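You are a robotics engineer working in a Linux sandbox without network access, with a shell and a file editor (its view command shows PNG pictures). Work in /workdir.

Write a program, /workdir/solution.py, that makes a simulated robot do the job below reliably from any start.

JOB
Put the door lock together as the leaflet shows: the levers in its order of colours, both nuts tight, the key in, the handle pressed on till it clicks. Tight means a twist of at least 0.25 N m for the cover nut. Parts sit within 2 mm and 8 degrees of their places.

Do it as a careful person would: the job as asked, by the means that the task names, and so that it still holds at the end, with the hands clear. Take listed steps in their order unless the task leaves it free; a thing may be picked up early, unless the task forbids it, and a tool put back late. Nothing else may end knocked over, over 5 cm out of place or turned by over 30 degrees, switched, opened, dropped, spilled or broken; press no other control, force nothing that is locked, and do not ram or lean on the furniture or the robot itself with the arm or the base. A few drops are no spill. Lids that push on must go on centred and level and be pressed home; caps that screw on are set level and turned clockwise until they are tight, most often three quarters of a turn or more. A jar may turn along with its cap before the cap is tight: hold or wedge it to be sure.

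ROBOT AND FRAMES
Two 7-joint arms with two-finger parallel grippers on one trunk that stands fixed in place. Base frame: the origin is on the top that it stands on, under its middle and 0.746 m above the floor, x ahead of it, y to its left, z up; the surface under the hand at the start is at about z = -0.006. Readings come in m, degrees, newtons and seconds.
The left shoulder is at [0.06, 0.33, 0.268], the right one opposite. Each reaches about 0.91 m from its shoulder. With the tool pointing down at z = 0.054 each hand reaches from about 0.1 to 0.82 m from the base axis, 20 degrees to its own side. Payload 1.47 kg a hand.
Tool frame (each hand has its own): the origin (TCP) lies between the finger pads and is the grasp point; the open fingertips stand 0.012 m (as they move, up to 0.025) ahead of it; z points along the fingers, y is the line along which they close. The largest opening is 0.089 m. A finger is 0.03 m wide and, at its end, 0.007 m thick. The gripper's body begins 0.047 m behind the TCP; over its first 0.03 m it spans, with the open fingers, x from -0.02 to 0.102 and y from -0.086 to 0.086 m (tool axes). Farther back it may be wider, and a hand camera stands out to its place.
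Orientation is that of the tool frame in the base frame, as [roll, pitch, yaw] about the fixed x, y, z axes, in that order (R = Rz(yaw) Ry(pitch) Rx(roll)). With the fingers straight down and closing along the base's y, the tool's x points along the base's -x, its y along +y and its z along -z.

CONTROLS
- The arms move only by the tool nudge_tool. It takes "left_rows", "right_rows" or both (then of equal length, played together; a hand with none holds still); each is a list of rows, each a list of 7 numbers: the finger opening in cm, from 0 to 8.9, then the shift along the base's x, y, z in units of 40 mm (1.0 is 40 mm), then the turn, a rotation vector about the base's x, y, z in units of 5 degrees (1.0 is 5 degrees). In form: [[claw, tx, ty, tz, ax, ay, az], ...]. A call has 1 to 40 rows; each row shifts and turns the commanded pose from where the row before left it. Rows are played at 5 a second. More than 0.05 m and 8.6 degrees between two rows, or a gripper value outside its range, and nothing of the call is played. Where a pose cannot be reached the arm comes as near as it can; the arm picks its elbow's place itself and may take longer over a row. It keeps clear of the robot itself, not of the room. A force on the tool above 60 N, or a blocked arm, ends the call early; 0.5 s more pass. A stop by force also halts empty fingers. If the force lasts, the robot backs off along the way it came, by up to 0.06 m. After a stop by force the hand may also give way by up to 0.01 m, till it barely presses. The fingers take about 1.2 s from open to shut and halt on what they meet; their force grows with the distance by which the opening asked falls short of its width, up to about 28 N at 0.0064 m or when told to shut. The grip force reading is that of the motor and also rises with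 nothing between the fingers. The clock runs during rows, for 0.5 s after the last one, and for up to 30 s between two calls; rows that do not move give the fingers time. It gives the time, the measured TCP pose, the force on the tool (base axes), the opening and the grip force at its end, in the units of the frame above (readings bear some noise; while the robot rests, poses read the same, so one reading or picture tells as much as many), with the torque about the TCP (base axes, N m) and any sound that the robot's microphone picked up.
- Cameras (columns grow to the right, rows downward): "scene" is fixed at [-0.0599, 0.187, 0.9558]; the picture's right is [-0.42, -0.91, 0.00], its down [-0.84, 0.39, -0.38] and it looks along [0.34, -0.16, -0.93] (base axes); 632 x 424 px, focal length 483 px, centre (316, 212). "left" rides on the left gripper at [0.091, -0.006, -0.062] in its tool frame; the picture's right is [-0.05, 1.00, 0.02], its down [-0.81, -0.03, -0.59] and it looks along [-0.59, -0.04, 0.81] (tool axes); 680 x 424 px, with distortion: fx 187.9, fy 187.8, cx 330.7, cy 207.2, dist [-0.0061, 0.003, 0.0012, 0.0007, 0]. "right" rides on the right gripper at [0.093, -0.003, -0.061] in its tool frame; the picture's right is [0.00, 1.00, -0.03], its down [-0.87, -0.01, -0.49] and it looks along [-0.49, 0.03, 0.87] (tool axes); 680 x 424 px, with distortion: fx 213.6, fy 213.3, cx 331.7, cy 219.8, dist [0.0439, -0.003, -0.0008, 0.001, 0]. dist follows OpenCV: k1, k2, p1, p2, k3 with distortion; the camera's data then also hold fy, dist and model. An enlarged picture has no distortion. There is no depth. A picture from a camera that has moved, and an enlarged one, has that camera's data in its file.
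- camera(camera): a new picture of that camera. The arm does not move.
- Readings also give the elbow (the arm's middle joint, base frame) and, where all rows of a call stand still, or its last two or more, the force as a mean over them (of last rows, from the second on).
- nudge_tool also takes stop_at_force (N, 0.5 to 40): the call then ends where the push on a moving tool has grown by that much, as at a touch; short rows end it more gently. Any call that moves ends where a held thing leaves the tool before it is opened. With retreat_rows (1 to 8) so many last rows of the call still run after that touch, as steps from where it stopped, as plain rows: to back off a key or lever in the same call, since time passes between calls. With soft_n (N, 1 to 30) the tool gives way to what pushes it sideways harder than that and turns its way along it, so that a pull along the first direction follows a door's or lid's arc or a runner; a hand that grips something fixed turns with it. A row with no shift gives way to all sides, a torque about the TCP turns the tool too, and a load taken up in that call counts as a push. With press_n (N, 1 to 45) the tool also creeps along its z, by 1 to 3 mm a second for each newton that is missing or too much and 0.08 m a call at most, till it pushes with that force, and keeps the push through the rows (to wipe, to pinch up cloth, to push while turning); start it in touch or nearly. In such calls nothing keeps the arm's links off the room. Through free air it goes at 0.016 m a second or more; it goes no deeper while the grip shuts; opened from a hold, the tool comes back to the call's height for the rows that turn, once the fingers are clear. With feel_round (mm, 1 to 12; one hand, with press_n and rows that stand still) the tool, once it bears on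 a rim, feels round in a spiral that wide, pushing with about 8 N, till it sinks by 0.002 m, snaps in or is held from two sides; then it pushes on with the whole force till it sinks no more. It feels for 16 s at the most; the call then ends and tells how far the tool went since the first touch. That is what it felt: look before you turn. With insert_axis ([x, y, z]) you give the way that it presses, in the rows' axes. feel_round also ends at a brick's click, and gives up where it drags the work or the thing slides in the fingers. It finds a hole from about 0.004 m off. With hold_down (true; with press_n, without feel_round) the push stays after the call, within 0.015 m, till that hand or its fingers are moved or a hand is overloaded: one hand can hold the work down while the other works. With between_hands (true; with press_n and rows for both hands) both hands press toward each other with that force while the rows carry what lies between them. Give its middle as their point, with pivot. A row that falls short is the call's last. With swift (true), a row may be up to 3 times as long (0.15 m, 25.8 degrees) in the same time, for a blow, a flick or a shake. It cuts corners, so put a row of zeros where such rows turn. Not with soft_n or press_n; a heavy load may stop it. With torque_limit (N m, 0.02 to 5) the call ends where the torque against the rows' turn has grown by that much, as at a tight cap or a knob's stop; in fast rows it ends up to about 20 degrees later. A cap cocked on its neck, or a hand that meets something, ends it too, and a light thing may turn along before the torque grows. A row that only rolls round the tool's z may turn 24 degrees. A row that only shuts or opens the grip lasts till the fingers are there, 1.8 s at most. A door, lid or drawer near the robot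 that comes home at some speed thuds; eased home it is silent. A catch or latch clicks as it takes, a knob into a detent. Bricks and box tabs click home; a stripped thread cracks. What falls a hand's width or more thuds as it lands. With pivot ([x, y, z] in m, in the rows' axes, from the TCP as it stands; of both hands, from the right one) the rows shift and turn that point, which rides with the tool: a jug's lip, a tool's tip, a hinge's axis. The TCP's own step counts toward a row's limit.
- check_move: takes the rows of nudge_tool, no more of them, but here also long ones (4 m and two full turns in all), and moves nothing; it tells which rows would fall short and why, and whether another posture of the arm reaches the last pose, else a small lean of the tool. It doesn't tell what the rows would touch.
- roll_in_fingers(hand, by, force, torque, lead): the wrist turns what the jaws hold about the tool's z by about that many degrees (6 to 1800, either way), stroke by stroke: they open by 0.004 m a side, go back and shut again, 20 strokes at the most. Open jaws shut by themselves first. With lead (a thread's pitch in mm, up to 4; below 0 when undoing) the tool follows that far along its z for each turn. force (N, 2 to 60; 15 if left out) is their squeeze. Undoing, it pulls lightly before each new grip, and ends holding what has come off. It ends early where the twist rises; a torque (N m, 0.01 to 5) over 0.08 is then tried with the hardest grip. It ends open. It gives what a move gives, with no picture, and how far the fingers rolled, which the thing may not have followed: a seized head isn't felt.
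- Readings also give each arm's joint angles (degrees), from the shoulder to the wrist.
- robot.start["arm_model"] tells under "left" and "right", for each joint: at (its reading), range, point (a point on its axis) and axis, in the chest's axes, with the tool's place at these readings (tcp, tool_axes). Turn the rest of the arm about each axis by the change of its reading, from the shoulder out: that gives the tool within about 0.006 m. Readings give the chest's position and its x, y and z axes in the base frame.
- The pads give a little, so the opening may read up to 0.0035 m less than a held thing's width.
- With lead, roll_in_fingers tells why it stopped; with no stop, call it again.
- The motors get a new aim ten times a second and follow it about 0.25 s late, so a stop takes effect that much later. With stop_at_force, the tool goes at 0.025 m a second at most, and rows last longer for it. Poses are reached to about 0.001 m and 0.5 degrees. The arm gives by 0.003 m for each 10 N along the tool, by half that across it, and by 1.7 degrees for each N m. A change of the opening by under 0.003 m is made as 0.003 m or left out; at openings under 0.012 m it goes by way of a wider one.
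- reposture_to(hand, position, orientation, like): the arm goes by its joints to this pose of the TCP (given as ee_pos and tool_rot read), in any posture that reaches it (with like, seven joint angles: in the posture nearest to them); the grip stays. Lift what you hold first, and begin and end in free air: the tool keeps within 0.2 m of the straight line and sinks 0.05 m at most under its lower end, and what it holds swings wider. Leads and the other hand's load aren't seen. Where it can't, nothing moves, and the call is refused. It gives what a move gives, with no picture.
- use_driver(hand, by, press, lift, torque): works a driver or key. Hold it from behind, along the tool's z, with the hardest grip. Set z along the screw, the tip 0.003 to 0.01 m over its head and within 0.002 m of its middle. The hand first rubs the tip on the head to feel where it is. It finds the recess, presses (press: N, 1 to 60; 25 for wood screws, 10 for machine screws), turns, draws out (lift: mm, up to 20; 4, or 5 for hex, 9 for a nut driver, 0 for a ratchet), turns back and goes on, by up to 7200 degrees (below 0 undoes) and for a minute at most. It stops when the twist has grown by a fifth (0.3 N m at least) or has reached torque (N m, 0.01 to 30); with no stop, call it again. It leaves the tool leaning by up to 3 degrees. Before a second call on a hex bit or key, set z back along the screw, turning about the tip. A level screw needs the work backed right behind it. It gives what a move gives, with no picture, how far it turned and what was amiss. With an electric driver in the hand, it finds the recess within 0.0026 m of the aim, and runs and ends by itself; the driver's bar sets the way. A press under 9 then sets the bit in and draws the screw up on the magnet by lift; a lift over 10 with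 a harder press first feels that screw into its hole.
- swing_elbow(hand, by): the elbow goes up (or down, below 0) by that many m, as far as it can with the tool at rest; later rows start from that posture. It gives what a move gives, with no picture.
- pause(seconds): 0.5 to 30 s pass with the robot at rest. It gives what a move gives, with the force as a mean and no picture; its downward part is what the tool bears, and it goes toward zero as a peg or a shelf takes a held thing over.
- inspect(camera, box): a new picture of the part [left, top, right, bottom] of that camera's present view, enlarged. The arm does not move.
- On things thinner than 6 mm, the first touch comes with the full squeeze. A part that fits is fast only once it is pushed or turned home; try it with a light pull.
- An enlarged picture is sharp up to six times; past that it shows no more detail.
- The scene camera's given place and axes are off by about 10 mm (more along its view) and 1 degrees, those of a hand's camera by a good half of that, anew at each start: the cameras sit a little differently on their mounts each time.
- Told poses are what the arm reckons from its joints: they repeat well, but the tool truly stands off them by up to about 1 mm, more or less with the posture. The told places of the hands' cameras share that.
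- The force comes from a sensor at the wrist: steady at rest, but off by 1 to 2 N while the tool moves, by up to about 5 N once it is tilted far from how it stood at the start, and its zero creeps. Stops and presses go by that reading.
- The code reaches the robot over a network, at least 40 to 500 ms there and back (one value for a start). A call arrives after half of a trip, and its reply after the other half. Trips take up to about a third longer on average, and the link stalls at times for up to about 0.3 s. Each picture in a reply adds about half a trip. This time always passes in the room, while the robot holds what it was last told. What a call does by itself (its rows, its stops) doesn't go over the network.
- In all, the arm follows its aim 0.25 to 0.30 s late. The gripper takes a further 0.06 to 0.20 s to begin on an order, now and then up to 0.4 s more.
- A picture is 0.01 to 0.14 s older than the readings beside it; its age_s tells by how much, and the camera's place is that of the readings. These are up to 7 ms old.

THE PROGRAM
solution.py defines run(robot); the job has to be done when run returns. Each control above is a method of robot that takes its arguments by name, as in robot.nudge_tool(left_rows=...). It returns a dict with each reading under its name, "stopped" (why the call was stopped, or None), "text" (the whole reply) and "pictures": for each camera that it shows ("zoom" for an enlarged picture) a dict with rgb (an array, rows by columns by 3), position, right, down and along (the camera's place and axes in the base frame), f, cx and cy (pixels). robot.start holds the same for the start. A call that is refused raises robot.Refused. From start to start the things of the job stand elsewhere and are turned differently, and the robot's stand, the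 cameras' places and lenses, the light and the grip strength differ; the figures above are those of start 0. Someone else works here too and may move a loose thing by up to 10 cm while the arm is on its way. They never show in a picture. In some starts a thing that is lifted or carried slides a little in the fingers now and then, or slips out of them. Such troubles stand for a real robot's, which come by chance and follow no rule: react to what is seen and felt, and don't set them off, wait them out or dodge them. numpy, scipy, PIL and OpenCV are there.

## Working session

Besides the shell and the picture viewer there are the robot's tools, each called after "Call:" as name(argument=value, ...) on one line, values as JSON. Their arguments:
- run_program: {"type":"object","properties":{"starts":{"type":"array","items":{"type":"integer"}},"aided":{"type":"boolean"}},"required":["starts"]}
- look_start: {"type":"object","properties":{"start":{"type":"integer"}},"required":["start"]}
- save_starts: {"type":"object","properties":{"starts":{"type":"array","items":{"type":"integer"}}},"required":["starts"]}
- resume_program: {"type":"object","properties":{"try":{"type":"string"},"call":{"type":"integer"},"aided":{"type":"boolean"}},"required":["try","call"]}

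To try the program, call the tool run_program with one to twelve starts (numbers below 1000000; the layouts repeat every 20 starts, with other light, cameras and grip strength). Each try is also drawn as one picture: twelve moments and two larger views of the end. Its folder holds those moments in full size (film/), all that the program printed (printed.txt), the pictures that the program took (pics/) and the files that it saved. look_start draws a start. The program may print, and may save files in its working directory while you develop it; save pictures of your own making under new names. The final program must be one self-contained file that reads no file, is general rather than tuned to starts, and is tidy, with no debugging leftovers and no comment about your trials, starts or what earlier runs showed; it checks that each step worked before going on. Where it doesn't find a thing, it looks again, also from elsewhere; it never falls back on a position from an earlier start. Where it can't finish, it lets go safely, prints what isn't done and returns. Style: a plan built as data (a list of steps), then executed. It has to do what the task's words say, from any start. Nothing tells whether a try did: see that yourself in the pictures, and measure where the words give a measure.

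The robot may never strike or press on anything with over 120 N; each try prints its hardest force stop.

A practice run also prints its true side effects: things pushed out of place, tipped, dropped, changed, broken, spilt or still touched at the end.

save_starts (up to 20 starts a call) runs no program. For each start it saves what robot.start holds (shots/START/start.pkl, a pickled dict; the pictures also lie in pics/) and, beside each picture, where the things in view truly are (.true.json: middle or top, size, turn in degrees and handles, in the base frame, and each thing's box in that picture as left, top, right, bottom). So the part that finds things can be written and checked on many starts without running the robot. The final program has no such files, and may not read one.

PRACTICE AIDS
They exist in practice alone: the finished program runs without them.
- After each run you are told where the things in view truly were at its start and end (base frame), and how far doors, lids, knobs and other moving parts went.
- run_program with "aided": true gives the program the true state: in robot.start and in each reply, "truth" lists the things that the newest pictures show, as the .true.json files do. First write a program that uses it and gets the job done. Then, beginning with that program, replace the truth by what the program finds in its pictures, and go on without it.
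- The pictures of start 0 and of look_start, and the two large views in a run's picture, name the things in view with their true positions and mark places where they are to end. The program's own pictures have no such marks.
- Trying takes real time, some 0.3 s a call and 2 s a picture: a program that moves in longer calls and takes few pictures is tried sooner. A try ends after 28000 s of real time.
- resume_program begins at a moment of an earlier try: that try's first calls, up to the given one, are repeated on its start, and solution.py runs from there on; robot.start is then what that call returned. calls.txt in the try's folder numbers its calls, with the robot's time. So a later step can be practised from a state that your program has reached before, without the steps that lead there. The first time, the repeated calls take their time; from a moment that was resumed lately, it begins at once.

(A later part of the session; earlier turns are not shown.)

```bash
cd /workdir && cat src/60_*.py src/65_*.py
```

```text
# ---------------------------------------------------------------- the parts, their grips and their seats

LEVER_HUES = {"red": 355, "yellow": 45, "green": 120, "blue": 222}
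LEVERS = [f"{which} lever" for which in ("first", "second", "third", "fourth")]
LEVER_LABEL = np.array([(x, y, LEVER_THICKNESS) for x in range(11, 22, 2) for y in range(-4, 7, 2)])
UP, ACROSS = pose(), pose(yaw=90)
X_UP, X_DOWN, Y_UP, Y_DOWN = rotation(1, -90), rotation(1, 90), rotation(0, 90), rotation(0, -90)
LEAN_COSTS = {(0, 0): 0, (-20, 2): 10, (15, 2): 12, (-45, 2): 14, (28, 2): 18, (1, 2): 22, (-1, 2): 22, (30, 19): 26}
END_ON_COSTS = {(-20, 2): 22, (-45, 2): 45}


@dataclass
class Grip:
    """The point between the fingertips and the tool's heading, in a part's frame, and the width that is held.

    A tool that leans, toward its camera if by more than zero, has the fingers' lower corners beside that point.
    A grip has a cost if it keeps the camera from seeing what matters. A spare one cannot bring the part to its seat.
    """
    frame: np.ndarray
    width: float
    lean: float = 0.0
    beside: float = 0.0
    cost: float = 0.0
    spare: bool = False

    @property
    def slant(self):
        """How much lower the fingers' ends are at those corners than at the part."""
        return max(self.beside - 2, 0) * np.tan(np.radians(abs(self.lean)))

    @property
    def sunk(self):
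        """How far the corners are below the point, which only a tall part has room for."""
        return np.clip(self.frame[2, 3] - 10, 0, self.slant)

    @property
    def tool(self):
        side = np.sign(self.lean)
        leaning = pose(self.beside * side, 0, 4 - self.sunk) @ rotation(1, self.lean) @ pose(-11.85 * side, 0, -4)
        return self.frame @ leaning @ DOWN @ pose(z=-fingertip(self.width))

    def raised(self, height):
        return pose(*self.frame[:3, 2] * height) @ self.tool

    def lowest(self, place):
        """How low the fingers' rounded corners come when the part is at a place."""
        corners = [(*xy, fingertip(self.width) - 4) for xy in rectangle(-11.85, 11.85, -self.width / 2, self.width / 2)]
        return apply(place @ self.tool, corners)[:, 2].min() - 4

    def clears(self, other):
        """Whether the hand has room to open beside fingers that hold the same part in another grip."""
        return leeway(inv(other.tool) @ self.tool, self.width + 10, draw_fingers(other.width).surface()) > 2


def grips(point, width, *headings, cost=0.0):
    return [Grip(pose(*point, heading), width, cost=cost) for heading in headings]


def spares(point, depth, width, *attitudes):
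    """Spare grips for a part that has fallen into these attitudes; the fingertips go some depth below the point."""
    return [Grip(pose(*point) @ inv(attitude) @ pose(z=-depth, yaw=heading), width, spare=True)
            for attitude in attitudes for heading in (0, 180)]


def pinches(points):
    """Where pads that come from above and close along y find two sides of a body facing each other.

    Gives the point between the fingertips, the width there, and how far the hold is from the body's and pads' middles.
    """
    x, y, z = points.T
    for tip in {max(z.min() + 0.2, z.max() - depth) for depth in (5, 9, 14, 20, 28)}:
        for middle in np.arange(x.min() - 9, x.max() + 9, 3):
            between = y[(abs(x - middle) < 16) & (z > tip)]
            on_pads = (abs(x - middle) < 12.5) & (z > tip + 2.1)
            if on_pads.any():
                ends = between.min(), between.max()
                one, other = (points[on_pads & (abs(y - end) < 0.5)][:, ::2] for end in ends)
                facing = one[(norm(one[:, None] - other) < 1 + 0.15 * np.ptp(ends)).any(1)]
                if len(facing) and 2 < np.ptp(ends) < 70:
                    hold = facing[:, 0].mean()
                    yield (middle, np.mean(ends), tip), np.ptp(ends), abs(hold - x.mean()) + abs(hold - middle)


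def resized(T, size):
    return pose(*T[:3, 3] * (size - 1)) @ T


@dataclass(eq=False)
class Part:
    """A thing on the table.

    seat: its place in the case's frame; entry: the height in that frame at which it may first touch on its way in;
    period: the turn after which it looks the same, 0 if it is round; rest: its height over the table at the start;
    berth: middle and radius of the area on the stand where it waits; socketed: it stands in a hole there;
    drop: how far over its seat the fingers run out of room; mate: the part that it goes onto; wobble: how far it
    may lean; play: how far from its seat it may seem to be when it has been set in; weight: the most that it weighs.
    """
    name: str
    shape: Shape
    seat: np.ndarray = field(default_factory=pose)
    entry: float = RIM
    grips: list = ()
    period: float = 360
    rest: float = 0.0
    berth: tuple = None
    socketed: bool = False
    drop: float = 0.0
    mate: str = None
    coiled: bool = False
    wobble: float = 0.4
    play: float = 2.0
    weight: float = 1.2
    colour: str = None
    place: np.ndarray = None
    home: np.ndarray = None
    fitted: np.ndarray = None
    lost: bool = True
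    disturbed: bool = False
    hemmed_in: bool = False
    tried: tuple = ()

    def scaled(self, size):
        return replace(self, shape=self.shape.scaled(size), seat=resized(self.seat, size), entry=self.entry * size,
                       grips=[replace(g, frame=resized(g.frame, size), width=g.width * size) for g in self.grips],
                       rest=self.rest * size, berth=self.berth and tuple(size * np.array(self.berth)))

    def span(self, grip):
        """How far it reaches below and above the fingertips."""
        heights = apply(inv(grip.frame), self.shape.surface())[:, 2]
        return -heights.min(), heights.max()

    def leaning_grips(self):
        """Its grips with each lean that leaves enough of it between the pads, and the rest clear of the hand."""
        costs = LEAN_COSTS | END_ON_COSTS if self.socketed else LEAN_COSTS
        leaning = (replace(grip, lean=lean, beside=beside, cost=grip.cost + cost)
                   for (lean, beside), cost in costs.items() for grip in self.grips)
        return [grip for grip in leaning if self.span(grip)[1] + grip.sunk - grip.slant > 2.3
                and not (grip.spare and (grip.slant or leeway(grip.tool, grip.width + 3, self.shape.surface()) < 0))]

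    def improvised_grips(self):
        """Spare grips for it as it lies now, closing along one of its own axes or level."""
        axes = [axis for axis in self.place[:3, :3].T if abs(axis[2]) < 0.72]
        level = [apply(pose(yaw=yaw), unit(axes[0] * (1, 1, 0))) for yaw in range(0, 180, 15)]
        for closing in axes + level:
            frame, ahead = pose(), unit(np.cross(closing, (0, 0, 1)))
            frame[:3, :3] = self.place[:3, :3].T @ np.c_[ahead, closing, np.cross(ahead, closing)]
            for point, width, off in pinches(self.shape.moved(inv(frame)).surface()):
                for heading in (0, 180):
                    yield Grip(frame @ pose(*point, heading), width, cost=10 + off / 2, spare=True)

    def improvised_pushes(self):
        """Where shut fingertips can come down on it as it lies now."""
        points = apply(self.place, self.shape.surface())
        for shift, yaw in itertools.product([(0, 0), *disc(8, n=8), *disc(16, n=12)], range(0, 360, 15)):
            frame = pose(*points.mean(0)[:2] + shift, 0, yaw)
            heights = points[box_distance(apply(inv(frame), points)[:, :2], (-12, -6), (12, 6)) < 0, 2]
            if len(heights) > 20:
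                yield Grip(inv(self.place) @ frame @ pose(z=heights.max()), 0, cost=norm(shift) / 4)

    def takeovers(self, hold):
        """The grips with which one hand can take it from the other's hold."""
        for plain, yaw in itertools.product(self.leaning_grips, range(0, 360, self.period or 90)):
            grip = replace(plain, frame=pose(yaw=yaw) @ plain.frame)
            if not grip.spare and grip.clears(hold) and hold.clears(grip):
                yield grip

    def laid(self, frame):
        """The pose in which it lies on the origin with one of its frames upright."""
        points = apply(inv(frame), self.shape.surface())
        return pose(*-(points.min(0) + points.max(0))[:2] / 2, -points[:, 2].min()) @ inv(frame)

    @property
    def attitudes(self):
        """Its poses on the origin with each side up that it can be gripped from."""
        return list({tuple(grip.frame[:3, 2].round(2)): self.laid(grip.frame) for grip in self.grips}.values())

    @property
    def tumbles(self):
        """Its turns with any side up, evenly spread."""
        return [rotation(0, tilt) @ pose(yaw=yaw) for tilt in range(0, 181, 18)
                for yaw in np.linspace(0, self.period, int(self.period / 20 * np.sin(np.radians(tilt))) + 1, False)]

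    @property
    def fallen(self):
        """Whether it may have fallen, and then lie anyhow."""
        return self.disturbed and bool(self.grips)

    def alike(self, T):
        """The poses in which it looks as it does in T."""
        return [T @ pose(yaw=yaw) for yaw in range(0, 360, self.period or 15)]

    def nearest(self, T, like):
        """Of the poses that look like T, the one that is turned most like another."""
        return min(self.alike(T), key=lambda option: abs(yaw_of(inv(option) @ like)))

    def colour_fits(self, T, views):
        """Whether a labelled part shows the right colour at this pose; its back is yellow brass."""
        label = apply(T, LEVER_LABEL)
        shown = colour_of(max(views, key=lambda view: view.merit(label).sum()).colours(label))
        return self.colour is None or shown == (self.colour if tilt_of(T) < 90 else "yellow")

    def seated(self, T):
        """Whether a pose in the case's frame is its seat."""
        off, point = inv(self.nearest(self.seat, T)) @ T, self.shape.middle * (not self.socketed)
        turn = max(tilt_of(off), abs(yaw_of(off)) if self.period else 0)
        return norm(apply(off, point) - point) < self.play and turn < 2.2 * self.play


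COVER_GRIPS = grips((4, -5.8, 3.8), 15.13, 0, 180) + grips((7.7, -3, 3.8), 32.63, 90, -90)
LATCH_GRIPS = (grips((14.8, -1.5, 10.5), 29.63, 90, -90) + spares((9.6, 0, 18.8), 8, 26.48, UP)
               + spares((-32, 7.65, 3.75), 4, 5.2, DOWN) + spares((-32, 7.65, 3.75), 4, 7.5, Y_UP, Y_DOWN))
DEAD_BOLT_GRIPS = (grips((16.75, 0, 6), 33.5, 90, -90) + spares((14, 0, 19.1), 10, 29.12, UP)
                   + spares((-57, 0.95, 0), 6, 21.12, DOWN) + spares((-43, 0, 1.72), 7, 3.45, Y_UP, Y_DOWN))
LEVER_GRIPS = (grips((41, 0, 0.2), 24.9, 0, 180) + spares((3, 0, 1.37), 1.17, 24.2, DOWN)
               + spares((22.8, 0, 1.37), 1.17, 60.75, ACROSS, ACROSS @ DOWN))
ROSE_GRIPS = grips((0, 0, 1.2), 40.6, 0) + spares((0, 0, 0), 6.6, 40.6, DOWN)[:1]
FOLLOWER_SIDES = X_UP @ pose(yaw=12), X_DOWN @ pose(yaw=-12)
FOLLOWER_GRIPS = (grips((0, 0, 16), 18.3, 0, 180) + grips((0, 0, 20), 18.3, *range(30, 360, 60))
                  + spares((0, 0, 0), 10, 18.3, ACROSS @ DOWN) + spares((0, 8.1, 6.5), 4, 34.3, *FOLLOWER_SIDES)
                  + spares((0, 0, 12.37), 3, 24.75, *(ACROSS @ side for side in FOLLOWER_SIDES)))
NUT_GRIPS = (grips((0, 0, 12), 22.9, 0) + spares((0, 0, 0), 7, 13.4, DOWN)[:1] + spares((0, 0, 0.8), 7, 13.4, X_UP)
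             + spares((0, 0, 9.5), 5, 19, ACROSS @ X_UP) + spares((0, 0, 13), 5, 22.9, rotation(1, -60)))
HANDLE_GRIPS = (grips((-12, 0, 31), 17.8, 0) + grips((-12, 0, 31), 17.8, 180, cost=25)
                + spares((-65, 0, 44.75), 6, 17.8, Y_UP, Y_DOWN)
                + spares((0, 0, 5), 6, 18.5, ACROSS @ Y_UP, ACROSS @ Y_DOWN))
SPRING_GRIPS = grips((0, 0, -2), 27.4, 90) + spares((0, 0, 0), 2.6, 2 * SPRING_RADIUS, UP)[:1]
KEY_GRIPS = (grips((0, 0, 52), 4.6, 90) + grips((0, 0, 52), 4.6, -90, cost=5)
             + spares((0, -3.6, 11), 2.3, 12.9, X_UP, X_DOWN)
             + spares((0, 0, 14), 2.8, 5.72, ACROSS @ Y_UP, ACROSS @ rotation(0, -81.3)))
SPINDLE_GRIPS = grips((0, 0, 43), 7.68, 0) + spares((0, 0, 10), 3, 7.68, X_UP)


def list_parts(size):
    parts = [
        Part("case", draw_case(), wobble=0.1),
        Part("stand", draw_stand(), wobble=0.1),
        Part("cover", draw_cover(), pose(z=RIM), 39.5, COVER_GRIPS, rest=15.5, weight=8),
        Part("latch bolt", draw_latch(), pose(56.4, 31.0, FLOOR), RIM, LATCH_GRIPS, weight=4),
        Part("dead bolt", draw_dead_bolt(), pose(52.2, -11.65, FLOOR), RIM, DEAD_BOLT_GRIPS, weight=5),
        *(Part(name, draw_lever(), pose(*PIVOT, 6.2 + layer * LEVER_THICKNESS), RIM, LEVER_GRIPS, rest=15)
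          for layer, name in enumerate(LEVERS)),
        Part("rose", draw_rose(), pose(*HUB, LID), 59.4, ROSE_GRIPS, period=0, mate="spindle"),
        Part("follower", draw_follower(), pose(*HUB, FLOOR), RIM, FOLLOWER_GRIPS),
        *(Part(f"{which} nut", draw_nut(), pose(*stud, LID + THREAD), 39.5, NUT_GRIPS, period=0, play=3)
          for which, stud in zip(("first", "second"), STUDS)),
        Part("spacer", draw_spacer(), pose(*PIVOT, 17.2), RIM, grips((0, 0, 0.6), 15.56, 0), period=0),
        Part("handle", draw_handle(), pose(*HUB, 35.4), 59.4, HANDLE_GRIPS, rest=STAND_TOP, berth=(15, 30, 40),
             mate="spindle", wobble=1.5, play=7, weight=1.4),
        Part("spring", draw_spring(), pose(41.7, 26.1, 14.1), 28, SPRING_GRIPS, period=180, rest=26.3,
             berth=(50, -16, 38), drop=9.4, coiled=True, play=7),
        Part("key", draw_key(), pose(*KEYWAY, FLOOR), LID, KEY_GRIPS, rest=2.9, berth=(-14.75, -18.35, 5),
             socketed=True, mate="cover", wobble=2, play=3.5, weight=0.25),
        Part("spindle", draw_spindle(), pose(*HUB, FLOOR), LID, SPINDLE_GRIPS, period=90, rest=2.9,
             berth=(-67.7, -18.3, 5), socketed=True, mate="follower", wobble=2, play=3, weight=0.25),
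    ]
    return {part.name: part.scaled(size) for part in parts}


def colour_of(pixels):
    """The lever colour that the pixels show, if any."""
    if len(pixels):
        hue, saturation, _ = cv2.cvtColor(np.float32([[np.median(pixels, axis=0)]]), cv2.COLOR_RGB2HSV)[0, 0]
        if saturation > 0.08:
            return min(LEVER_HUES, key=lambda colour: abs(wrap(hue - LEVER_HUES[colour])))
    return None
# ---------------------------------------------------------------- finding things on the bench

SURVEY_X, SURVEY_HEIGHT = 330.0, 400.0
GLIMPSED, FOUND, CONFIRMED, CERTAIN = 0.3, 0.4, 0.46, 0.62
ASKEW = 0.06
LEDGES = 0, 8, 16, 24, 32
STRAY = 320.0


class Defeat(Exception):
    """The job cannot be finished."""


def overhead(x, y, z, yaws=range(0, 360, 30)):
    """Camera poses that look straight down; at yaw 0 the hand is on the camera's left."""
    return [pose(x, y, z, yaw + 180) @ DOWN for yaw in yaws]


def around(point, reach):
    return np.array([(*corner, 0) for corner in rectangle(-reach, reach, -reach, reach)]) + point


class Bench:
    """The two arms, and what is known of the things on the table."""

    def __init__(self, robot):
< truncated lines 293-350 >
...h smaller, has lain."""
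        for yaw in range(0, 360 if grip.spare else part.period or 1, 90):
            T = pose(yaw=yaw) @ part.laid(grip.frame)
            extent = part.shape.moved(T).extent
            for other in self.parts.values():
                gone = other.home is not None and (other is part or other.fitted is not None)
                if gone and np.all((extent - other.shape.extent)[:2] < 32):
                    yield other.home @ T

    def beside(self, thing, points):
        """How far points are beside a thing, seen from above."""
        place, edges = thing.place if thing.fitted is None else self.case.place @ thing.fitted, thing.shape.edges[:, :2]
        return box_distance(apply(inv(place), points)[..., :2], edges.min(0), edges.max(0))

    def accept(self, part):
        """Counts a part as fitted if it lies in its seat; tells whether it does."""
        if part.fitted is None and part.seated(inv(self.case.place) @ part.place):
            part.fitted = inv(self.case.place) @ part.place
        return part.fitted is not None

    def note(self, part, place):
        for other in self.parts.values():
            if part is self.stand and self.berthed(other, other.place):
                other.place = place @ inv(part.place) @ other.place
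        if part.grips and not part.rest and not part.tried:
            part.home = pose(*apply(place, part.shape.middle)[:2], self.room.table, yaw_of(place))
        part.place, part.lost = place, False

    def visit(self, cameras):
        """Brings the hand that gets there most easily to one of the camera poses."""
        options = [(*self.room.best_posture(arm.hand, camera @ inv(arm.mount)), arm)
                   for camera in cameras for arm in self.arms if arm.part is None]
        options = [(cost + norm(q - arm.joints) / 300, q, arm) for cost, q, arm in options if cost < np.inf]
        for _, q, arm in sorted(options, key=lambda option: option[0])[:4]:
            with contextlib.suppress(Setback):
                arm.travel(q)
                arm.grip(WIDE_OPEN)
                arm.calibrate()
                return arm
        raise Setback("no camera gets to where it should look")

    def hover(self, point, height):
        """Brings a camera over a point, or else part of the way there from the case."""
        for x, y in np.linspace(point[:2], self.case.place[:2, 3], 5)[:3]:
            with contextlib.suppress(Setback):
                return self.visit(overhead(x, y, self.room.table + height))
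        raise Setback("no camera gets to where it should look")

    def sweep(self, x, y, yaws):
        """Pictures of a strip across the table, if a camera gets over it."""
        with contextlib.suppress(Setback):
            arm = self.visit(overhead(x, y, SURVEY_HEIGHT, yaws))
            for across, along in itertools.product(((-340, 20), (-20, 340)), ((-300, -50), (-70, 180))):
                tile = [(*corner, SURVEY_HEIGHT) for corner in rectangle(*across, *along)]
                self.views.append(arm.look(apply(arm.tool @ arm.mount, tile), 1.0))

    def close_chart(self, point, reach, cell, views):
        """A chart of the table round a point; fresh pictures of it are added to the views."""
        point = np.r_[point[:2], self.room.table + 20]
        arm = self.hover(point, 300)
        views += [arm.look(around(corner, 0.6 * reach), 1.0) for corner in around(point, reach / 2)]
        return Chart(views, point - reach, point + reach, cell)

    def may_lie(self, part, points):
        """Which points a part may lie at: not far off, not on its twin, nor on other things unless it was disturbed."""
        sheet, *corners = self.room.blocks["leaflet"]
        free = (self.room.distance(points) > -60) & (box_distance(apply(inv(sheet), points), *corners) > 3)
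        if self.expected(part) is not None:
            free &= norm(points[..., :2] - self.expected(part)) < STRAY
        for other in self.parts.values():
            twin = not part.colour and np.array_equal(other.shape.edges, part.shape.edges)
            if other is not part and not other.lost and (twin or other.fitted is None and not part.disturbed):
                free &= self.beside(other, points) > 2
        return free

    def sightings(self, part, chart, count=6):
        """What looks like a part on a chart, the likeliest first."""
        found = []
        if part.berth and not self.stand.lost:
            berth = self.berth(part)
            found += chart.candidates(self.look_of(part, berth), berth[2, 3], yaw_of(berth) + np.array([-45, 45]),
                                      count + 2, lambda points: norm(points - berth[:3, 3]) < part.berth[2])
        rests = [(UP, height) for height in {0, part.rest} if not part.berth]
        if part.fallen:
            rests = itertools.product(part.attitudes, LEDGES)
        for attitude, height in rests:
            shape, yaws = self.look_of(part).moved(attitude), (0, 360 if abs(attitude[2, 2]) < 0.9 else part.period)
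            found += [replace(f, pose=f.pose @ attitude) for f in chart.candidates(
                shape, self.room.table + height, yaws, count, lambda points: self.may_lie(part, points))]
        return ranked(found)

    def find(self, part, chart):
        for found in self.sightings(part, chart):
            if found.score > FOUND and part.colour_fits(found.pose, chart.views):
                return self.note(part, found.pose)

    def judged(self, part, found, views):
        """A fit, marked down if the part would be in the table or hover over it, or shows the wrong colour."""
        points = apply(found.pose, part.shape.surface())
        height = points[:, 2].min() - self.room.table
        borne = any(not thing.lost and self.beside(thing, points).min() < 0 for thing in (self.case, self.stand))
        doubt = 0.3 * (height < -3) + 0.15 * (not borne and height > 3 + (0 if part.berth else part.rest))
        return replace(found, score=(found.score - doubt) * part.colour_fits(found.pose, views))

    def circle(self, point, reach):
        """Pictures of the place round a point from three sides."""
        return [self.hover(spot, 235).look(around(point, reach), 1.0) for spot in disc(65, *point[:2], 3)]

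    def examine(self, part, point):
        """The best fit of a part at a point, level or askew."""
        reach, slack = norm(part.shape.extent) / 2 + 8, (3, 3, 4, part.wobble, part.wobble, 4)
        views, fits = self.circle(point, reach), []
        for view in views:
            fits += self.sightings(part, Chart([view], point - reach, point + reach, reach / 60), 1)[:4]
        fits = ranked(match(self.look_of(part, f.pose), f.pose, views, slack) for f in fits)
        if part.fallen:
            for level in {round(tilt_of(f.pose) / 90): f for f in fits[::-1]}.values():
                askew = match(part.shape, level.pose, views, (3, 3, 4, 8, 8, 4), (0, 0, 6, 16, 16, 0))
                fits.append(replace(askew, score=askew.score - ASKEW))
        return ranked(self.judged(part, found, views) for found in fits)[0]

    def rummage(self, part, spot):
        """The best fit of a part that lies at any angle on other things, not in them: from afar, then from close by."""
        point, things = np.r_[spot, self.room.table + 15], self.surroundings(part)
        for reach in (100, norm(part.shape.extent) / 2 + 8):
            views, fits = self.circle(point, reach), []
            for found in tumbled_fits(part.shape, part.tumbles, views, point, reach):
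                sunk = things.holds(apply(pose(z=1.5) @ found.pose, part.shape.surface())).mean()
                fits.append(self.judged(part, replace(found, score=found.score - ASKEW - sunk), views))
            point = apply(ranked(fits)[0].pose, part.shape.middle)
        return ranked(fits)[0]

    def finds(self, part, spot, views, examined):
        """The fits of a part at the likeliest points round a spot that have not been examined yet."""
        def promise(found):
            return found.score - norm(apply(found.pose, part.shape.middle)[:2] - spot) / 1500

        chart, limit = self.close_chart(spot, 180, 1.0, views), len(examined) + 3
        for found in sorted(self.sightings(part, chart), key=promise, reverse=True):
            point = apply(found.pose, part.shape.middle)
            new = len(examined) < limit and all(norm((point - other)[:2]) > 12 for other in examined)
            if new and found.score > GLIMPSED and part.colour_fits(found.pose, views):
                examined.append(point)
                yield self.examine(part, point)
        if part.fallen:
            yield self.rummage(part, spot)

    def seek(self, part):
        """Looks for a lost part, round where it is expected and in the case, or else all over the bench."""
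        last, case, views, examined, best = self.expected(part), self.expected(self.case), [], [], Fit(None)
        if last is None:
            spots = [(x, case[1] + y) for y in (-130, 130, 400, -400) for x in (440, 190)]
        else:
            spots = [last, *[case] * int(25 < norm(case - last) < STRAY), *disc(130, *last, 5)]
        for spot, enough in zip(spots, CONFIRMED + np.linspace(0.05, -0.01, len(spots))):
            with contextlib.suppress(Setback):
                for found in self.finds(part, spot, views, examined):
                    best = ranked([best, found])[0]
                    if best.score > CERTAIN:
                        break
            if best.score > enough:
                self.note(part, best.pose)
                return self.fence()
            part.disturbed = True
        raise Defeat(f"the {part.name} is nowhere to be found")

    def fence(self):
        """Keeps the arms from whatever stands to the left of this job's things, and from the wall to their right."""
        left = max(apply(part.place, part.shape.middle)[1] for part in self.parts.values() if not part.lost)
        sheet, low, high = UNSEEN_LEAFLET
        self.room.blocks["other leaflet"] = sheet, low, (-left - 70, *high[1:])
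        self.room.blocks["other job"] = pose(), (130, left + 70, -50), (700, 1200, self.room.table + CLUTTER)


def find_case(bench):
    """Finds the case; seen from several heights, it tells the parts' size and the table's height."""
    room, shape = bench.room, draw_case()
    shift = len(bench.views)
    for y, yaw in ((250, 180), (20, 0), (-190, 0)):
        bench.sweep(SURVEY_X - shift, y - 2 * shift, [yaw])
    chart = Chart(bench.views, (10, -800), (640, 540), 2.5)
    rough = chart.candidates(shape, room.table, height_slack=6, stretch=0.03)[0]
    if rough.score < GLIMPSED:
        raise Setback("the case is not to be found")
    x, y, room.table = rough.pose[:3, 3]
    room.right = min(room.right, y - 100)
    lows = [pose(x, y, room.table + 85, yaw) @ pose(-15) @ DOWN for yaw in range(0, 360, 30)]
    cost, q, arm, low = min(((*room.best_posture(arm.hand, pose(z=120) @ low, low), arm, low)
                             for arm in bench.arms for low in lows), key=lambda option: option[0])
    if cost == np.inf:
        raise Setback("the case is out of reach")
    arm.travel(q)
    arm.calibrate()
    found, eyes, rays = rough, [], []
    for height in (120, 80, 40, 0):
        arm.move(pose(z=height) @ low)
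        view = arm.look(apply(rough.pose, shape.sample(200)))
        for reach in (6, 3):
            found = match(shape.scaled(rough.size), found.pose, [view], (4, 4, 4, 0.5, 0.5, 2), (8, 8, 8, 0, 0, 0),
                          reach=reach, sure=0.6)
        if found.score < CONFIRMED:
            raise Setback("the case is not where it was seen")
        eyes.append(view.camera[:3, 3])
        rays.append(found.pose[:3, 3] - eyes[-1])
    spread = rays - np.mean(rays, axis=0)
    stretch = -np.sum(spread * eyes) / np.sum(spread ** 2)
    if (eyes + stretch * np.array(rays)).std(0).max() > 1.5:
        raise Setback("the case moved while it was measured")
    x, y, room.table = eyes[-1] + stretch * rays[-1]
    bench.size = stretch * rough.size
    bench.parts = list_parts(bench.size)
    bench.note(bench.case, pose(x, y, room.table, yaw_of(found.pose)))
    arm.rise()
    if y < -100:
        bench.sweep(SURVEY_X, room.right + 60, [0])


def find_leaflet(bench, y):
    """Looks for the leaflet from in front of it; gives the arm that looks, and the sheet's pose and size."""
    arm = bench.visit([pose(320, y, 380, -90) @ rotation(0, 48) @ DOWN @ pose(yaw=roll)
                       for roll in (0, 30, 150, 180, 210, 330)])
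    views = [arm.look(apply(arm.tool @ arm.mount, around((x, 0, 400), 200)), 1.0) for x in (-160, 160)]
    chart, room, fits = Chart(bench.views + views, (400, y - 400), (760, y + 400), 2.5), bench.room, []
    for size in np.arange(0.8, 1.2, 0.02):
        sheet = draw_leaflet().scaled(size)
        for guess in chart.search(Shape(sheet.edges[sheet.edges[:, 2] < 175 * size]), room.table, (-120, -60), 2):
            found = fit(sheet, guess, views, (4, 4, 1, 0.3, 0.3, 2), 8, 0.01)
            fits.append(replace(found, size=size * found.size))
    best = max(fits, key=lambda found: found.score * min(found.seen, 500))
    if best.score < 0.62:
        raise Setback("the leaflet is not to be found")
    sheet = best.pose @ LEAFLET_SLOPE
    room.blocks["leaflet"] = sheet, best.size * np.array([-222, 0, -300]), best.size * np.array([222, 322, 0])
    room.back = apply(sheet, (0, 322 * best.size, 0))[0] + 20
    return arm, sheet, best.size


def read_leaflet(bench):
    """Reads the order of the levers' colours from the leaflet's panels, from as many places as it takes."""
    order = [None] * len(LEVERS)
    for shift in (0, 60, -60, 150, -150):
        with contextlib.suppress(Setback):
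            arm, sheet, size = find_leaflet(bench, bench.case.place[1, 3] + shift)
            for k, label in enumerate(LEAFLET_LABELS):
                patch = apply(sheet, size * np.vstack([around((*label, 0), reach) for reach in (0.5, 1, 1.5, 2, 2.5)]))
                order[k] = colour_of(arm.look(patch).colours(patch)) or order[k]
            if set(order) == set(LEVER_HUES):
                for name, colour in zip(LEVERS, order):
                    bench.parts[name].colour = colour
                return
    raise Defeat("the leaflet's colours cannot be read")


def find_parts(bench):
    y = bench.case.place[1, 3]
    chart = Chart(bench.views, (10, y - 520), (640, y + 520))
    for part in bench.parts.values():
        if part.lost and not part.berth:
            bench.find(part, chart)
    bench.fence()
    bench.room.right = min(bench.room.right, bench.surroundings().edges[:, 1].min() - 130)
    if bench.stand.lost:
        bench.seek(bench.stand)
    chart = bench.close_chart(apply(bench.stand.place, (0, 10, 0)), 125, 0.7, [])
    for part in bench.parts.values():
        if part is bench.stand or part.berth:
            bench.find(part, chart)
        if part.lost:
            bench.seek(part)
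```

```bash
cd /workdir && sed -n 20,90p src/65_*.py
```

```text
    return np.array([(*corner, 0) for corner in rectangle(-reach, reach, -reach, reach)]) + point


class Bench:
    """The two arms, and what is known of the things on the table."""

    def __init__(self, robot):
        self.room, self.size, self.parts, self.views = Room(), 1.0, list_parts(1.0), []
        readings = dict(robot.start)
        left, right = self.arms = [Arm(robot, hand, readings, self.room) for hand in HANDS]
        left.other, right.other = right, left
        centres, radii, _ = arm_spheres(right.hand, right.joints)
        self.room.right = min(self.room.right, (centres[:, 1] - radii).min())

    @property
    def case(self):
        return self.parts["case"]

    @property
    def stand(self):
        return self.parts["stand"]

    @property
    def loose(self):
        return [part for part in self.parts.values() if not part.lost and part.fitted is None]

    def assembly(self, but=None):
        """The case with what is in it so far, in the case's frame."""
        return sum((part.shape.moved(part.fitted).weighted(0.5) for part in self.parts.values()
                    if part.fitted is not None and part is not but), self.case.shape)

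    def surroundings(self, but=None):
        """All things other than one."""
        shapes = [part.shape.moved(part.place) for part in self.loose if part not in (but, self.case)]
        return sum(shapes, self.assembly(but).moved(self.case.place))

    def look_of(self, part, place=None):
        """What shows of a thing: the case with its contents, and a shaft as far as it stands out of the stand."""
        if part.socketed and self.berthed(part, place):
            return part.shape.stressed(STAND_TOP - part.rest, 0)
        return self.assembly() if part is self.case else part.shape

    def berth(self, part):
        return self.stand.place @ pose(*part.berth[:2], part.rest)

    def expected(self, part):
        """Where a part was last, or should wait; None if it may lie anywhere."""
        if part.place is not None:
            return apply(part.place, part.shape.middle)[:2]
        return self.berth(part)[:2, 3] if part.berth else None

    def berthed(self, part, place):
        """Whether a place is the one on the stand where a part waits."""
        if not part.berth or place is None or self.stand.place is None:
            return False
        off = inv(self.berth(part)) @ place
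        return norm(off[:2, 3]) < part.berth[2] + 3 and abs(off[2, 3]) < 6 and tilt_of(off) < 15

    def socket(self, part):
        """The hole in the stand or in the lock that a part stands in, if any."""
        holes = (self.berth(part), self.case.place @ part.seat) if part.socketed and tilt_of(part.place) < 15 else ()
        return next((part.nearest(hole, part.place) for hole in holes if norm((hole - part.place)[:3, 3]) < 9), None)

    def vacancies(self, part, grip):
        """Poses in which a gripped part can be laid on the table where it, or one not much smaller, has lain."""
        for yaw in range(0, 360 if grip.spare else part.period or 1, 90):
            T = pose(yaw=yaw) @ part.laid(grip.frame)
            extent = part.shape.moved(T).extent
            for other in self.parts.values():
                gone = other.home is not None and (other is part or other.fitted is not None)
                if gone and np.all((extent - other.shape.extent)[:2] < 32):
```

```bash
cd /workdir && cat src/70_*.py
```

```text
# ---------------------------------------------------------------- choosing a grip

WRIST_COSTS = {1: 0, -1: 16}
DETOUR_COST = 40
NO_WAY = np.inf, None, None


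def cheapest(options):
    return min(options, key=lambda option: option[0], default=NO_WAY)


def hindrance(bench, part, place, grip, points):
    """The cost of a grip that has little room among the points or over the table, or is like one that was tried."""
    tool = place @ grip.tool
    room = leeway(tool, grip.width + 5, points)
    if grip.sunk:
        room = min(room, leeway(grip.tool, grip.width + 8, part.shape.surface()))
    likeness = sum((tool[:3, 1] @ tried[:3, 1]) ** 2 for tried in part.tried if norm((tool - tried)[:3, 3]) < 30)
    return (3 * np.exp(-room / 2) + 30 * max(-room, 0) * max(-room, 1)
            + 30 * max(bench.room.table - 0.5 - grip.lowest(place), 0) + 60 * abs(tool[2, 1]) + 10 * likeness ** 2)


def approach(bench, arm, part, place, grip, wrist=1):
    """The cheapest way for an arm to hold a part at a place: cost, the part's pose, and the posture over it.

    The hand comes from above, and the camera should see part and case.
    """
    poses = [T for T in part.alike(place) if tilt_of(T @ grip.frame) < 70 and grip.lowest(T) > bench.room.table - 3]
    if not poses:
        return NO_WAY
    things = bench.surroundings(part)
    points, options = things.surface(), []
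    case = apply(pose(z=-30) @ bench.case.place, bench.case.shape.sample(100))
    for T in poses:
        low, sample = T @ grip.tool, apply(T, part.shape.sample(20))
        high = pose(z=bench.room.table + HOVER + 5 - sample[:, 2].min()) @ low
        cost, q = bench.room.best_posture(arm.hand, high, low, wrist)
        if cost < np.inf:
            eye = (low @ arm.mount)[:3, 3]
            cost += hindrance(bench, part, T, grip, points) + 10 * things.hides(sample, eye, 20).mean()
            options.append((cost + 250 * max(part.shape.moved(T).hides(case, eye).mean() - 0.8, 0), T, q))
    return cheapest(options)


def to_seat(bench, arm, part, grip, wrist=1):
    """The approach to a part's seat."""
    seat = pose(z=part.drop) @ bench.case.place @ part.seat
    cost, place, q = NO_WAY if grip.spare else approach(bench, arm, part, seat, grip, wrist)
    if cost < np.inf and grip.sunk:
        if leeway(place @ grip.tool, grip.width + 5, bench.surroundings(part).surface()) < 1:
            return NO_WAY
    return cost, place, q


def to_vacancy(bench, arm, part, grip, wrist=1):
    """The approach to a vacant place where a part can be gripped anew, if possible away from where it was."""
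    def option(place):
        cost, T, q = approach(bench, arm, part, place, grip, wrist)
        near = norm(apply(place, part.shape.middle)[:2] - bench.expected(part)) < 20
        return cost + DETOUR_COST * (1 + 10 * near), T, q

    return cheapest(map(option, bench.vacancies(part, grip)))


def onward(bench, arm, part, grip, wrist=1):
    """What it costs to get a held part on: to its seat, into the other hand, or else to a vacant place."""
    cost = 0 if grip.spare and any(part.takeovers(grip)) else to_seat(bench, arm, part, grip, wrist)[0]
    return cost if cost < DETOUR_COST else min(cost, to_vacancy(bench, arm, part, grip, wrist)[0])


def shortlist(bench, part, options):
    """The most promising of many grips."""
    points = bench.surroundings(part).surface()
    points = points[bench.beside(part, points) < 60]
    return sorted(options, key=lambda grip: grip.cost + hindrance(bench, part, part.place, grip, points))[:16]


def choose(bench, part):
    """The arm and the grip that suit both where the part lies and where it goes; the tool leans only if it must."""
    best = NO_WAY
    improvised = shortlist(bench, part, part.improvised_grips()) if part.fallen and bench.socket(part) is None else []
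    for wrist, grip, arm in itertools.product(WRIST_COSTS, part.leaning_grips + improvised, bench.arms):
        penalty = WRIST_COSTS[wrist] + grip.cost + DETOUR_COST * grip.spare
        if penalty < best[0]:
            cost, place, q = approach(bench, arm, part, part.place, grip, wrist)
            if penalty + cost < best[0]:
                best = cheapest([best, (penalty + cost + onward(bench, arm, part, grip, q[5]), arm, grip, place, q)])
    if best[0] == np.inf:
        part.lost = True
        raise Setback(f"no hand can bring the {part.name} to its seat")
    return best[1:]


# ---------------------------------------------------------------- measuring from close by

def measure(arm, name, shape, guess, slack, spread, **options):
    view = arm.look(apply(guess, shape.sample(200)), 1.25)
    found = match(shape, guess, [view], slack, spread, **options)
    if found.score < FOUND:
        raise Setback(f"the {name} is not where it should be")
    return found.pose


def screens(bench, arm, part, place):
    """What may hide a part at a place from an arm's camera, in the part's frame."""
    shape = bench.surroundings(part)
    if arm.part:
        shape += arm.part.shape.moved(arm.tool @ arm.held)
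    return shape.weighted(0).moved(inv(place))


def measure_loose(bench, arm, part, spread=6):
    """Looks where a thing lies; if it is not there, it counts as lost."""
    guess = part.place if part.grips else pose(*part.place[:2, 3], bench.room.table, yaw_of(part.place))
    shape = Shape(bench.look_of(part).edges, part.shape.solids) + screens(bench, arm, part, guess)
    slack = 2.5, 2.5, 0.05 if part.coiled else 0.7, part.wobble, part.wobble, 2.5
    turn = np.degrees(spread / norm(shape.sample(50) - shape.middle).max()) if part.period else 0
    part.lost = True
    bench.note(part, measure(arm, part.name, shape, guess, slack, (spread, spread, 0, 0, 0, min(turn, 12)),
                             sure=0.72 if part.grips else 0.5))


def measure_socketed(bench, arm, part, socket):
    """Looks how a part stands in a socket, where it can only lean and turn."""
    part.place[:3, 3], part.lost = socket[:3, 3], True
    shape = part.shape + screens(bench, arm, part, part.place)
    bench.note(part, measure(arm, part.name, shape, part.place, (0.6, 0.6, 0.4, 3, 3, 4), (0, 0, 0, 5, 5, 8),
                             frame=pose(*socket[:3, 3])))


def measure_waiting(bench, arm, part, spread):
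    """Looks where a part is to be taken from."""
    if bench.berthed(part, part.place):
        measure_loose(bench, arm, bench.stand)
    if bench.socket(part) is None:
        measure_loose(bench, arm, part, spread)
    else:
        measure_socketed(bench, arm, part, bench.socket(part))


def fit_held(bench, arm, views, search):
    """Adds a view, in the tool's frame, and gives the held part's pose there that fits them all, if any.

    Only a shaft's tip tells how it has swung. A spring's coils may show anywhere along it, and tell nothing that way.
    """
    part, frame = arm.part, arm.held @ arm.hold.frame
    view = arm.look(apply(arm.tool @ arm.held, part.shape.sample(200)), 1.3)
    hiding = view.screens + bench.surroundings(part).weighted(0)
    views.append(replace(view, camera=arm.mount, screens=hiding.moved(inv(view.tool))))
    shape, slack = part.shape.stressed(2, 5 if part.socketed else 1), (1.5, 3 if part.coiled else 0.3, 0.5, 0.5, 1.5, 1)
    found = match(shape, arm.held, views, slack, search * np.array([4, 0, 0, 0, 8, 6]), frame, 3)
    offset = inv(frame) @ found.pose @ arm.hold.frame
    offset[1, 3] *= not part.coiled
    return None if found.seen and found.score < FOUND else frame @ offset @ inv(arm.hold.frame)


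def measure_held(bench, arm, free=True):
    """Looks how the part sits in the fingers. In free air, what seems a slide has to show on another background too."""
    part, views, aim = arm.part, [], arm.aim
    if not arm.holding:
        raise Setback(f"the {part.name} is not in the fingers")
    held = fit_held(bench, arm, views, free or not part.socketed)
    if free and (held is None or norm(apply(held - arm.held, part.shape.sample(50))).max() > 1.2):
        arm.move(pose(z=15) @ aim)
        held = fit_held(bench, arm, views, True)
        arm.move(aim)
    if held is None:
        put_back(arm)
        raise Setback(f"the {part.name} sits askew in the fingers")
    arm.held = held


def measure_fitted(bench, arm, part, guess, slack=(1.5, 1.5, 0.3), spread=(0,) * 6):
    """Looks how a part sits in the case; its pose is in the case's frame."""
    guess = bench.case.place @ guess
    shape = part.shape + screens(bench, arm, part, guess)
    return inv(bench.case.place) @ measure(arm, part.name, shape, guess, (*slack, part.wobble, part.wobble, 3), spread)


def measure_mate(bench, arm, part):
    """How far the part that another goes onto is off its own seat; while it is hidden, the last look at it holds."""
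    if not part.mate:
        return pose()
    mate = bench.parts[part.mate]
    with contextlib.suppress(Setback):
        mate.fitted = measure_fitted(bench, arm, mate, mate.fitted)
    return mate.fitted @ inv(mate.nearest(mate.seat, mate.fitted))


# ---------------------------------------------------------------- handling the parts

def lift(arm, tare):
    """Lifts the held part clear, also of an arm's base, unless something that it is caught in comes up with it."""
    part, start = arm.part, arm.aim
    way = min(from_base(apply(start @ arm.held, part.shape.sample(200))), key=norm)
    aside = unit(way) * max(BASE_ROOM - norm(way), 0)
    arm.move(pose(*aside, 6) @ start, pose(*aside, 45) @ start, step=8)
    if arm.weigh() - tare > part.weight + 0.8:
        arm.creep(start, 5, 3)
        release(arm)
        raise Setback(f"the {part.name} is caught")
    arm.rise()


def release(arm):
    """Opens the fingers and draws them back; the part counts as lost until it has been seen again."""
    part = arm.part
    part.place, part.lost, arm.part = arm.tool @ arm.held, True, None
    arm.grip(min(max(arm.hold.width, arm.gap) + 5, WIDE_OPEN))
    arm.rise()


def put_back(arm):
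    """Sets the held part down in the place that is kept for it."""
    posture, tool = arm.source
    arm.rise()
    arm.travel(posture)
    if not arm.creep(pose(z=12) @ tool, 5, 5):
        arm.creep(pose(z=-1) @ tool, 3)
    release(arm)


def close_on(arm, part, grip, held):
    """Shuts the fingers; tells whether they hold the part."""
    arm.grip(grip.width - 3 if part.coiled else 0)
    arm.part, arm.hold, arm.held, arm.offers = part, grip, held, 0
    return arm.holding and arm.gap < grip.width + 3


def grasp(bench, part):
    """Takes hold of a part, and straightens it if it is in a socket; gives the arm and what it weighed before."""
    arm, grip, part.place, q = choose(bench, part)
    arm.travel(q)
    arm.calibrate()
    measure_waiting(bench, arm, part, 6)
    things = bench.surroundings(part)
    hemmed_in = part.fallen and leeway(part.place @ grip.tool, grip.width + 5, things.surface()) < 1
    points = (things + part.shape.moved(part.place)).surface()
    arm.grip(max(grip.width + np.arange(3, 12, 2),
                 key=lambda gap: gap / 5 + min(leeway(part.place @ grip.tool, gap, points), 3)))
    (below, above), part.tried = part.span(grip), (*part.tried, part.place @ grip.tool)
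    if arm.creep(part.place @ grip.raised(above + 15), 6, 5):
        raise Setback(f"the hand met something over the {part.name}")
    measure_waiting(bench, arm, part, 3)
    tool, tare, part.disturbed = part.place @ grip.tool, arm.weigh(), True
    if not arm.creep(part.place @ grip.raised(above + 3), 5, 4):
        if below < 1.4 and tilt_of(part.place @ grip.frame) < 3 and bench.beside(bench.case, tool[:3, 3]) > 0:
            arm.creep(pose(z=-3) @ tool, 3, 0.6)
        else:
            arm.creep(tool, 5, 3)
    tool, shortfall = skirting(tool), (arm.tool - tool)[2, 3]
    if shortfall > 2.5:
        part.lost = len(part.tried) > 1
        part.hemmed_in = bench.case.lost = hemmed_in
        raise Setback(f"the fingers met something beside the {part.name}")
    if not close_on(arm, part, grip, inv(pose(z=shortfall) @ tool) @ part.place):
        release(arm)
        part.hemmed_in = bench.case.lost = hemmed_in
        raise Setback(f"the fingers missed the {part.name}")
    if bench.socket(part) is not None:
        arm.move(pose(z=1.5) @ bench.socket(part) @ inv(arm.held), turn=3)
    arm.source = q, arm.aim
    return arm, tare


def pick(bench, part):
    if part.hemmed_in:
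        drag(bench, part)
    arm, tare = grasp(bench, part)
    lift(arm, tare)
    measure_held(bench, arm)
    return arm


def entrance(bench, arm, part, seat):
    """The pose in which a part starts on its way in, by the case and by the part that it goes onto."""
    measure_loose(bench, arm, bench.case)
    T = measure_mate(bench, arm, part) @ pose(z=part.entry - seat[2, 3]) @ seat
    return bench.case.place @ pose(*T[:2, 3], part.entry, yaw_of(T))


def offer(bench, arm, part):
    """Brings the held part just over its entry; gives its seat in the case's frame."""
    cost, place, q = to_seat(bench, arm, part, arm.hold, arm.joints[5])
    detour, vacancy, posture = to_vacancy(bench, arm, part, arm.hold, arm.joints[5]) if cost > DETOUR_COST else NO_WAY
    if detour < cost:
        arm.source = posture, vacancy @ inv(arm.held)
    arm.offers += 1
    if detour < cost or cost == np.inf or arm.offers > 3:
        put_back(arm)
        raise Setback(f"the {part.name} has to be gripped anew")
    seat = inv(pose(z=part.drop) @ bench.case.place) @ place
    arm.travel(q)
    for height in (15, 3):
        measure_held(bench, arm)
        arm.move(pose(z=height) @ entrance(bench, arm, part, seat) @ inv(arm.held))
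    return seat


def lead_in(bench, arm, part, seat):
    """Lowers the held part into its seat, feeling round for it if it bears on a rim."""
    def height():
        return (inv(bench.case.place @ seat) @ arm.tool @ arm.held)[2, 3] - part.drop

    arm.clicked = arm.other.clicked = False
    tare = arm.weigh()
    if arm.lower(height() + 2) and height() > 3.5:
        measure_held(bench, arm, free=False)
        if tilt_of(arm.tool @ arm.held) < 2.5:
            arm.press(5, feel_round=3)
            measure_held(bench, arm, free=False)
        if height() > 3:
            arm.lift_off()
            lift(arm, tare - part.weight)
            raise Setback(f"the {part.name} does not go in")
    if not arm.holding:
        raise Setback(f"the {part.name} is not in the fingers")


def square_up(bench, arm, seat):
    """Turns the held part, and what it is keyed to, to the heading of its seat."""
    place = arm.aim @ arm.held
    turn = yaw_of(inv(place) @ bench.case.place @ seat)
    if abs(turn) > 1.5:
        arm.move(pose(z=0.5) @ place @ pose(yaw=turn) @ inv(arm.held), turn=2)


def let_go(bench, arm, part, seat):
    """Opens the fingers, and looks whether the part stays in its seat."""
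    release(arm)
    try:
        part.fitted = seat
        measure_loose(bench, arm, bench.case)
        if part.socketed:
            measure_socketed(bench, arm, part, bench.case.place @ seat)
        else:
            bench.note(part, bench.case.place @ measure_fitted(bench, arm, part, seat, spread=(3, 3, 0, 0, 0, 8)))
    finally:
        part.fitted, bench.case.lost = None, False
    if not bench.accept(part):
        raise Setback(f"the {part.name} does not sit right")
    if not part.period:
        measure_mate(bench, arm, part)


def set_in(bench, part):
    """Brings a part to its seat, from wherever it is by now."""
    arm = next((arm for arm in bench.arms if arm.part is part), None)
    for thing in (bench.case, bench.stand, part):
        if thing.lost:
            bench.seek(thing)
    if arm or not bench.accept(part):
        arm = arm or pick(bench, part)
        if arm.hold.spare:
            arm = hand_over(bench, arm)
        seat = offer(bench, arm, part)
        lead_in(bench, arm, part, seat)
        if part.mate and part.period:
            square_up(bench, arm, seat)
        let_go(bench, arm, part, seat)


def straighten(bench, part):
    """Stands a part upright if it leans in its socket."""
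    for _ in range(2):
        set_in(bench, part)
        if tilt_of(part.fitted) > 2:
            seat, part.fitted = part.nearest(part.seat, part.fitted), None
            arm, _ = grasp(bench, part)
            arm.lower(4, 2, 0.6)
            let_go(bench, arm, part, seat)
```

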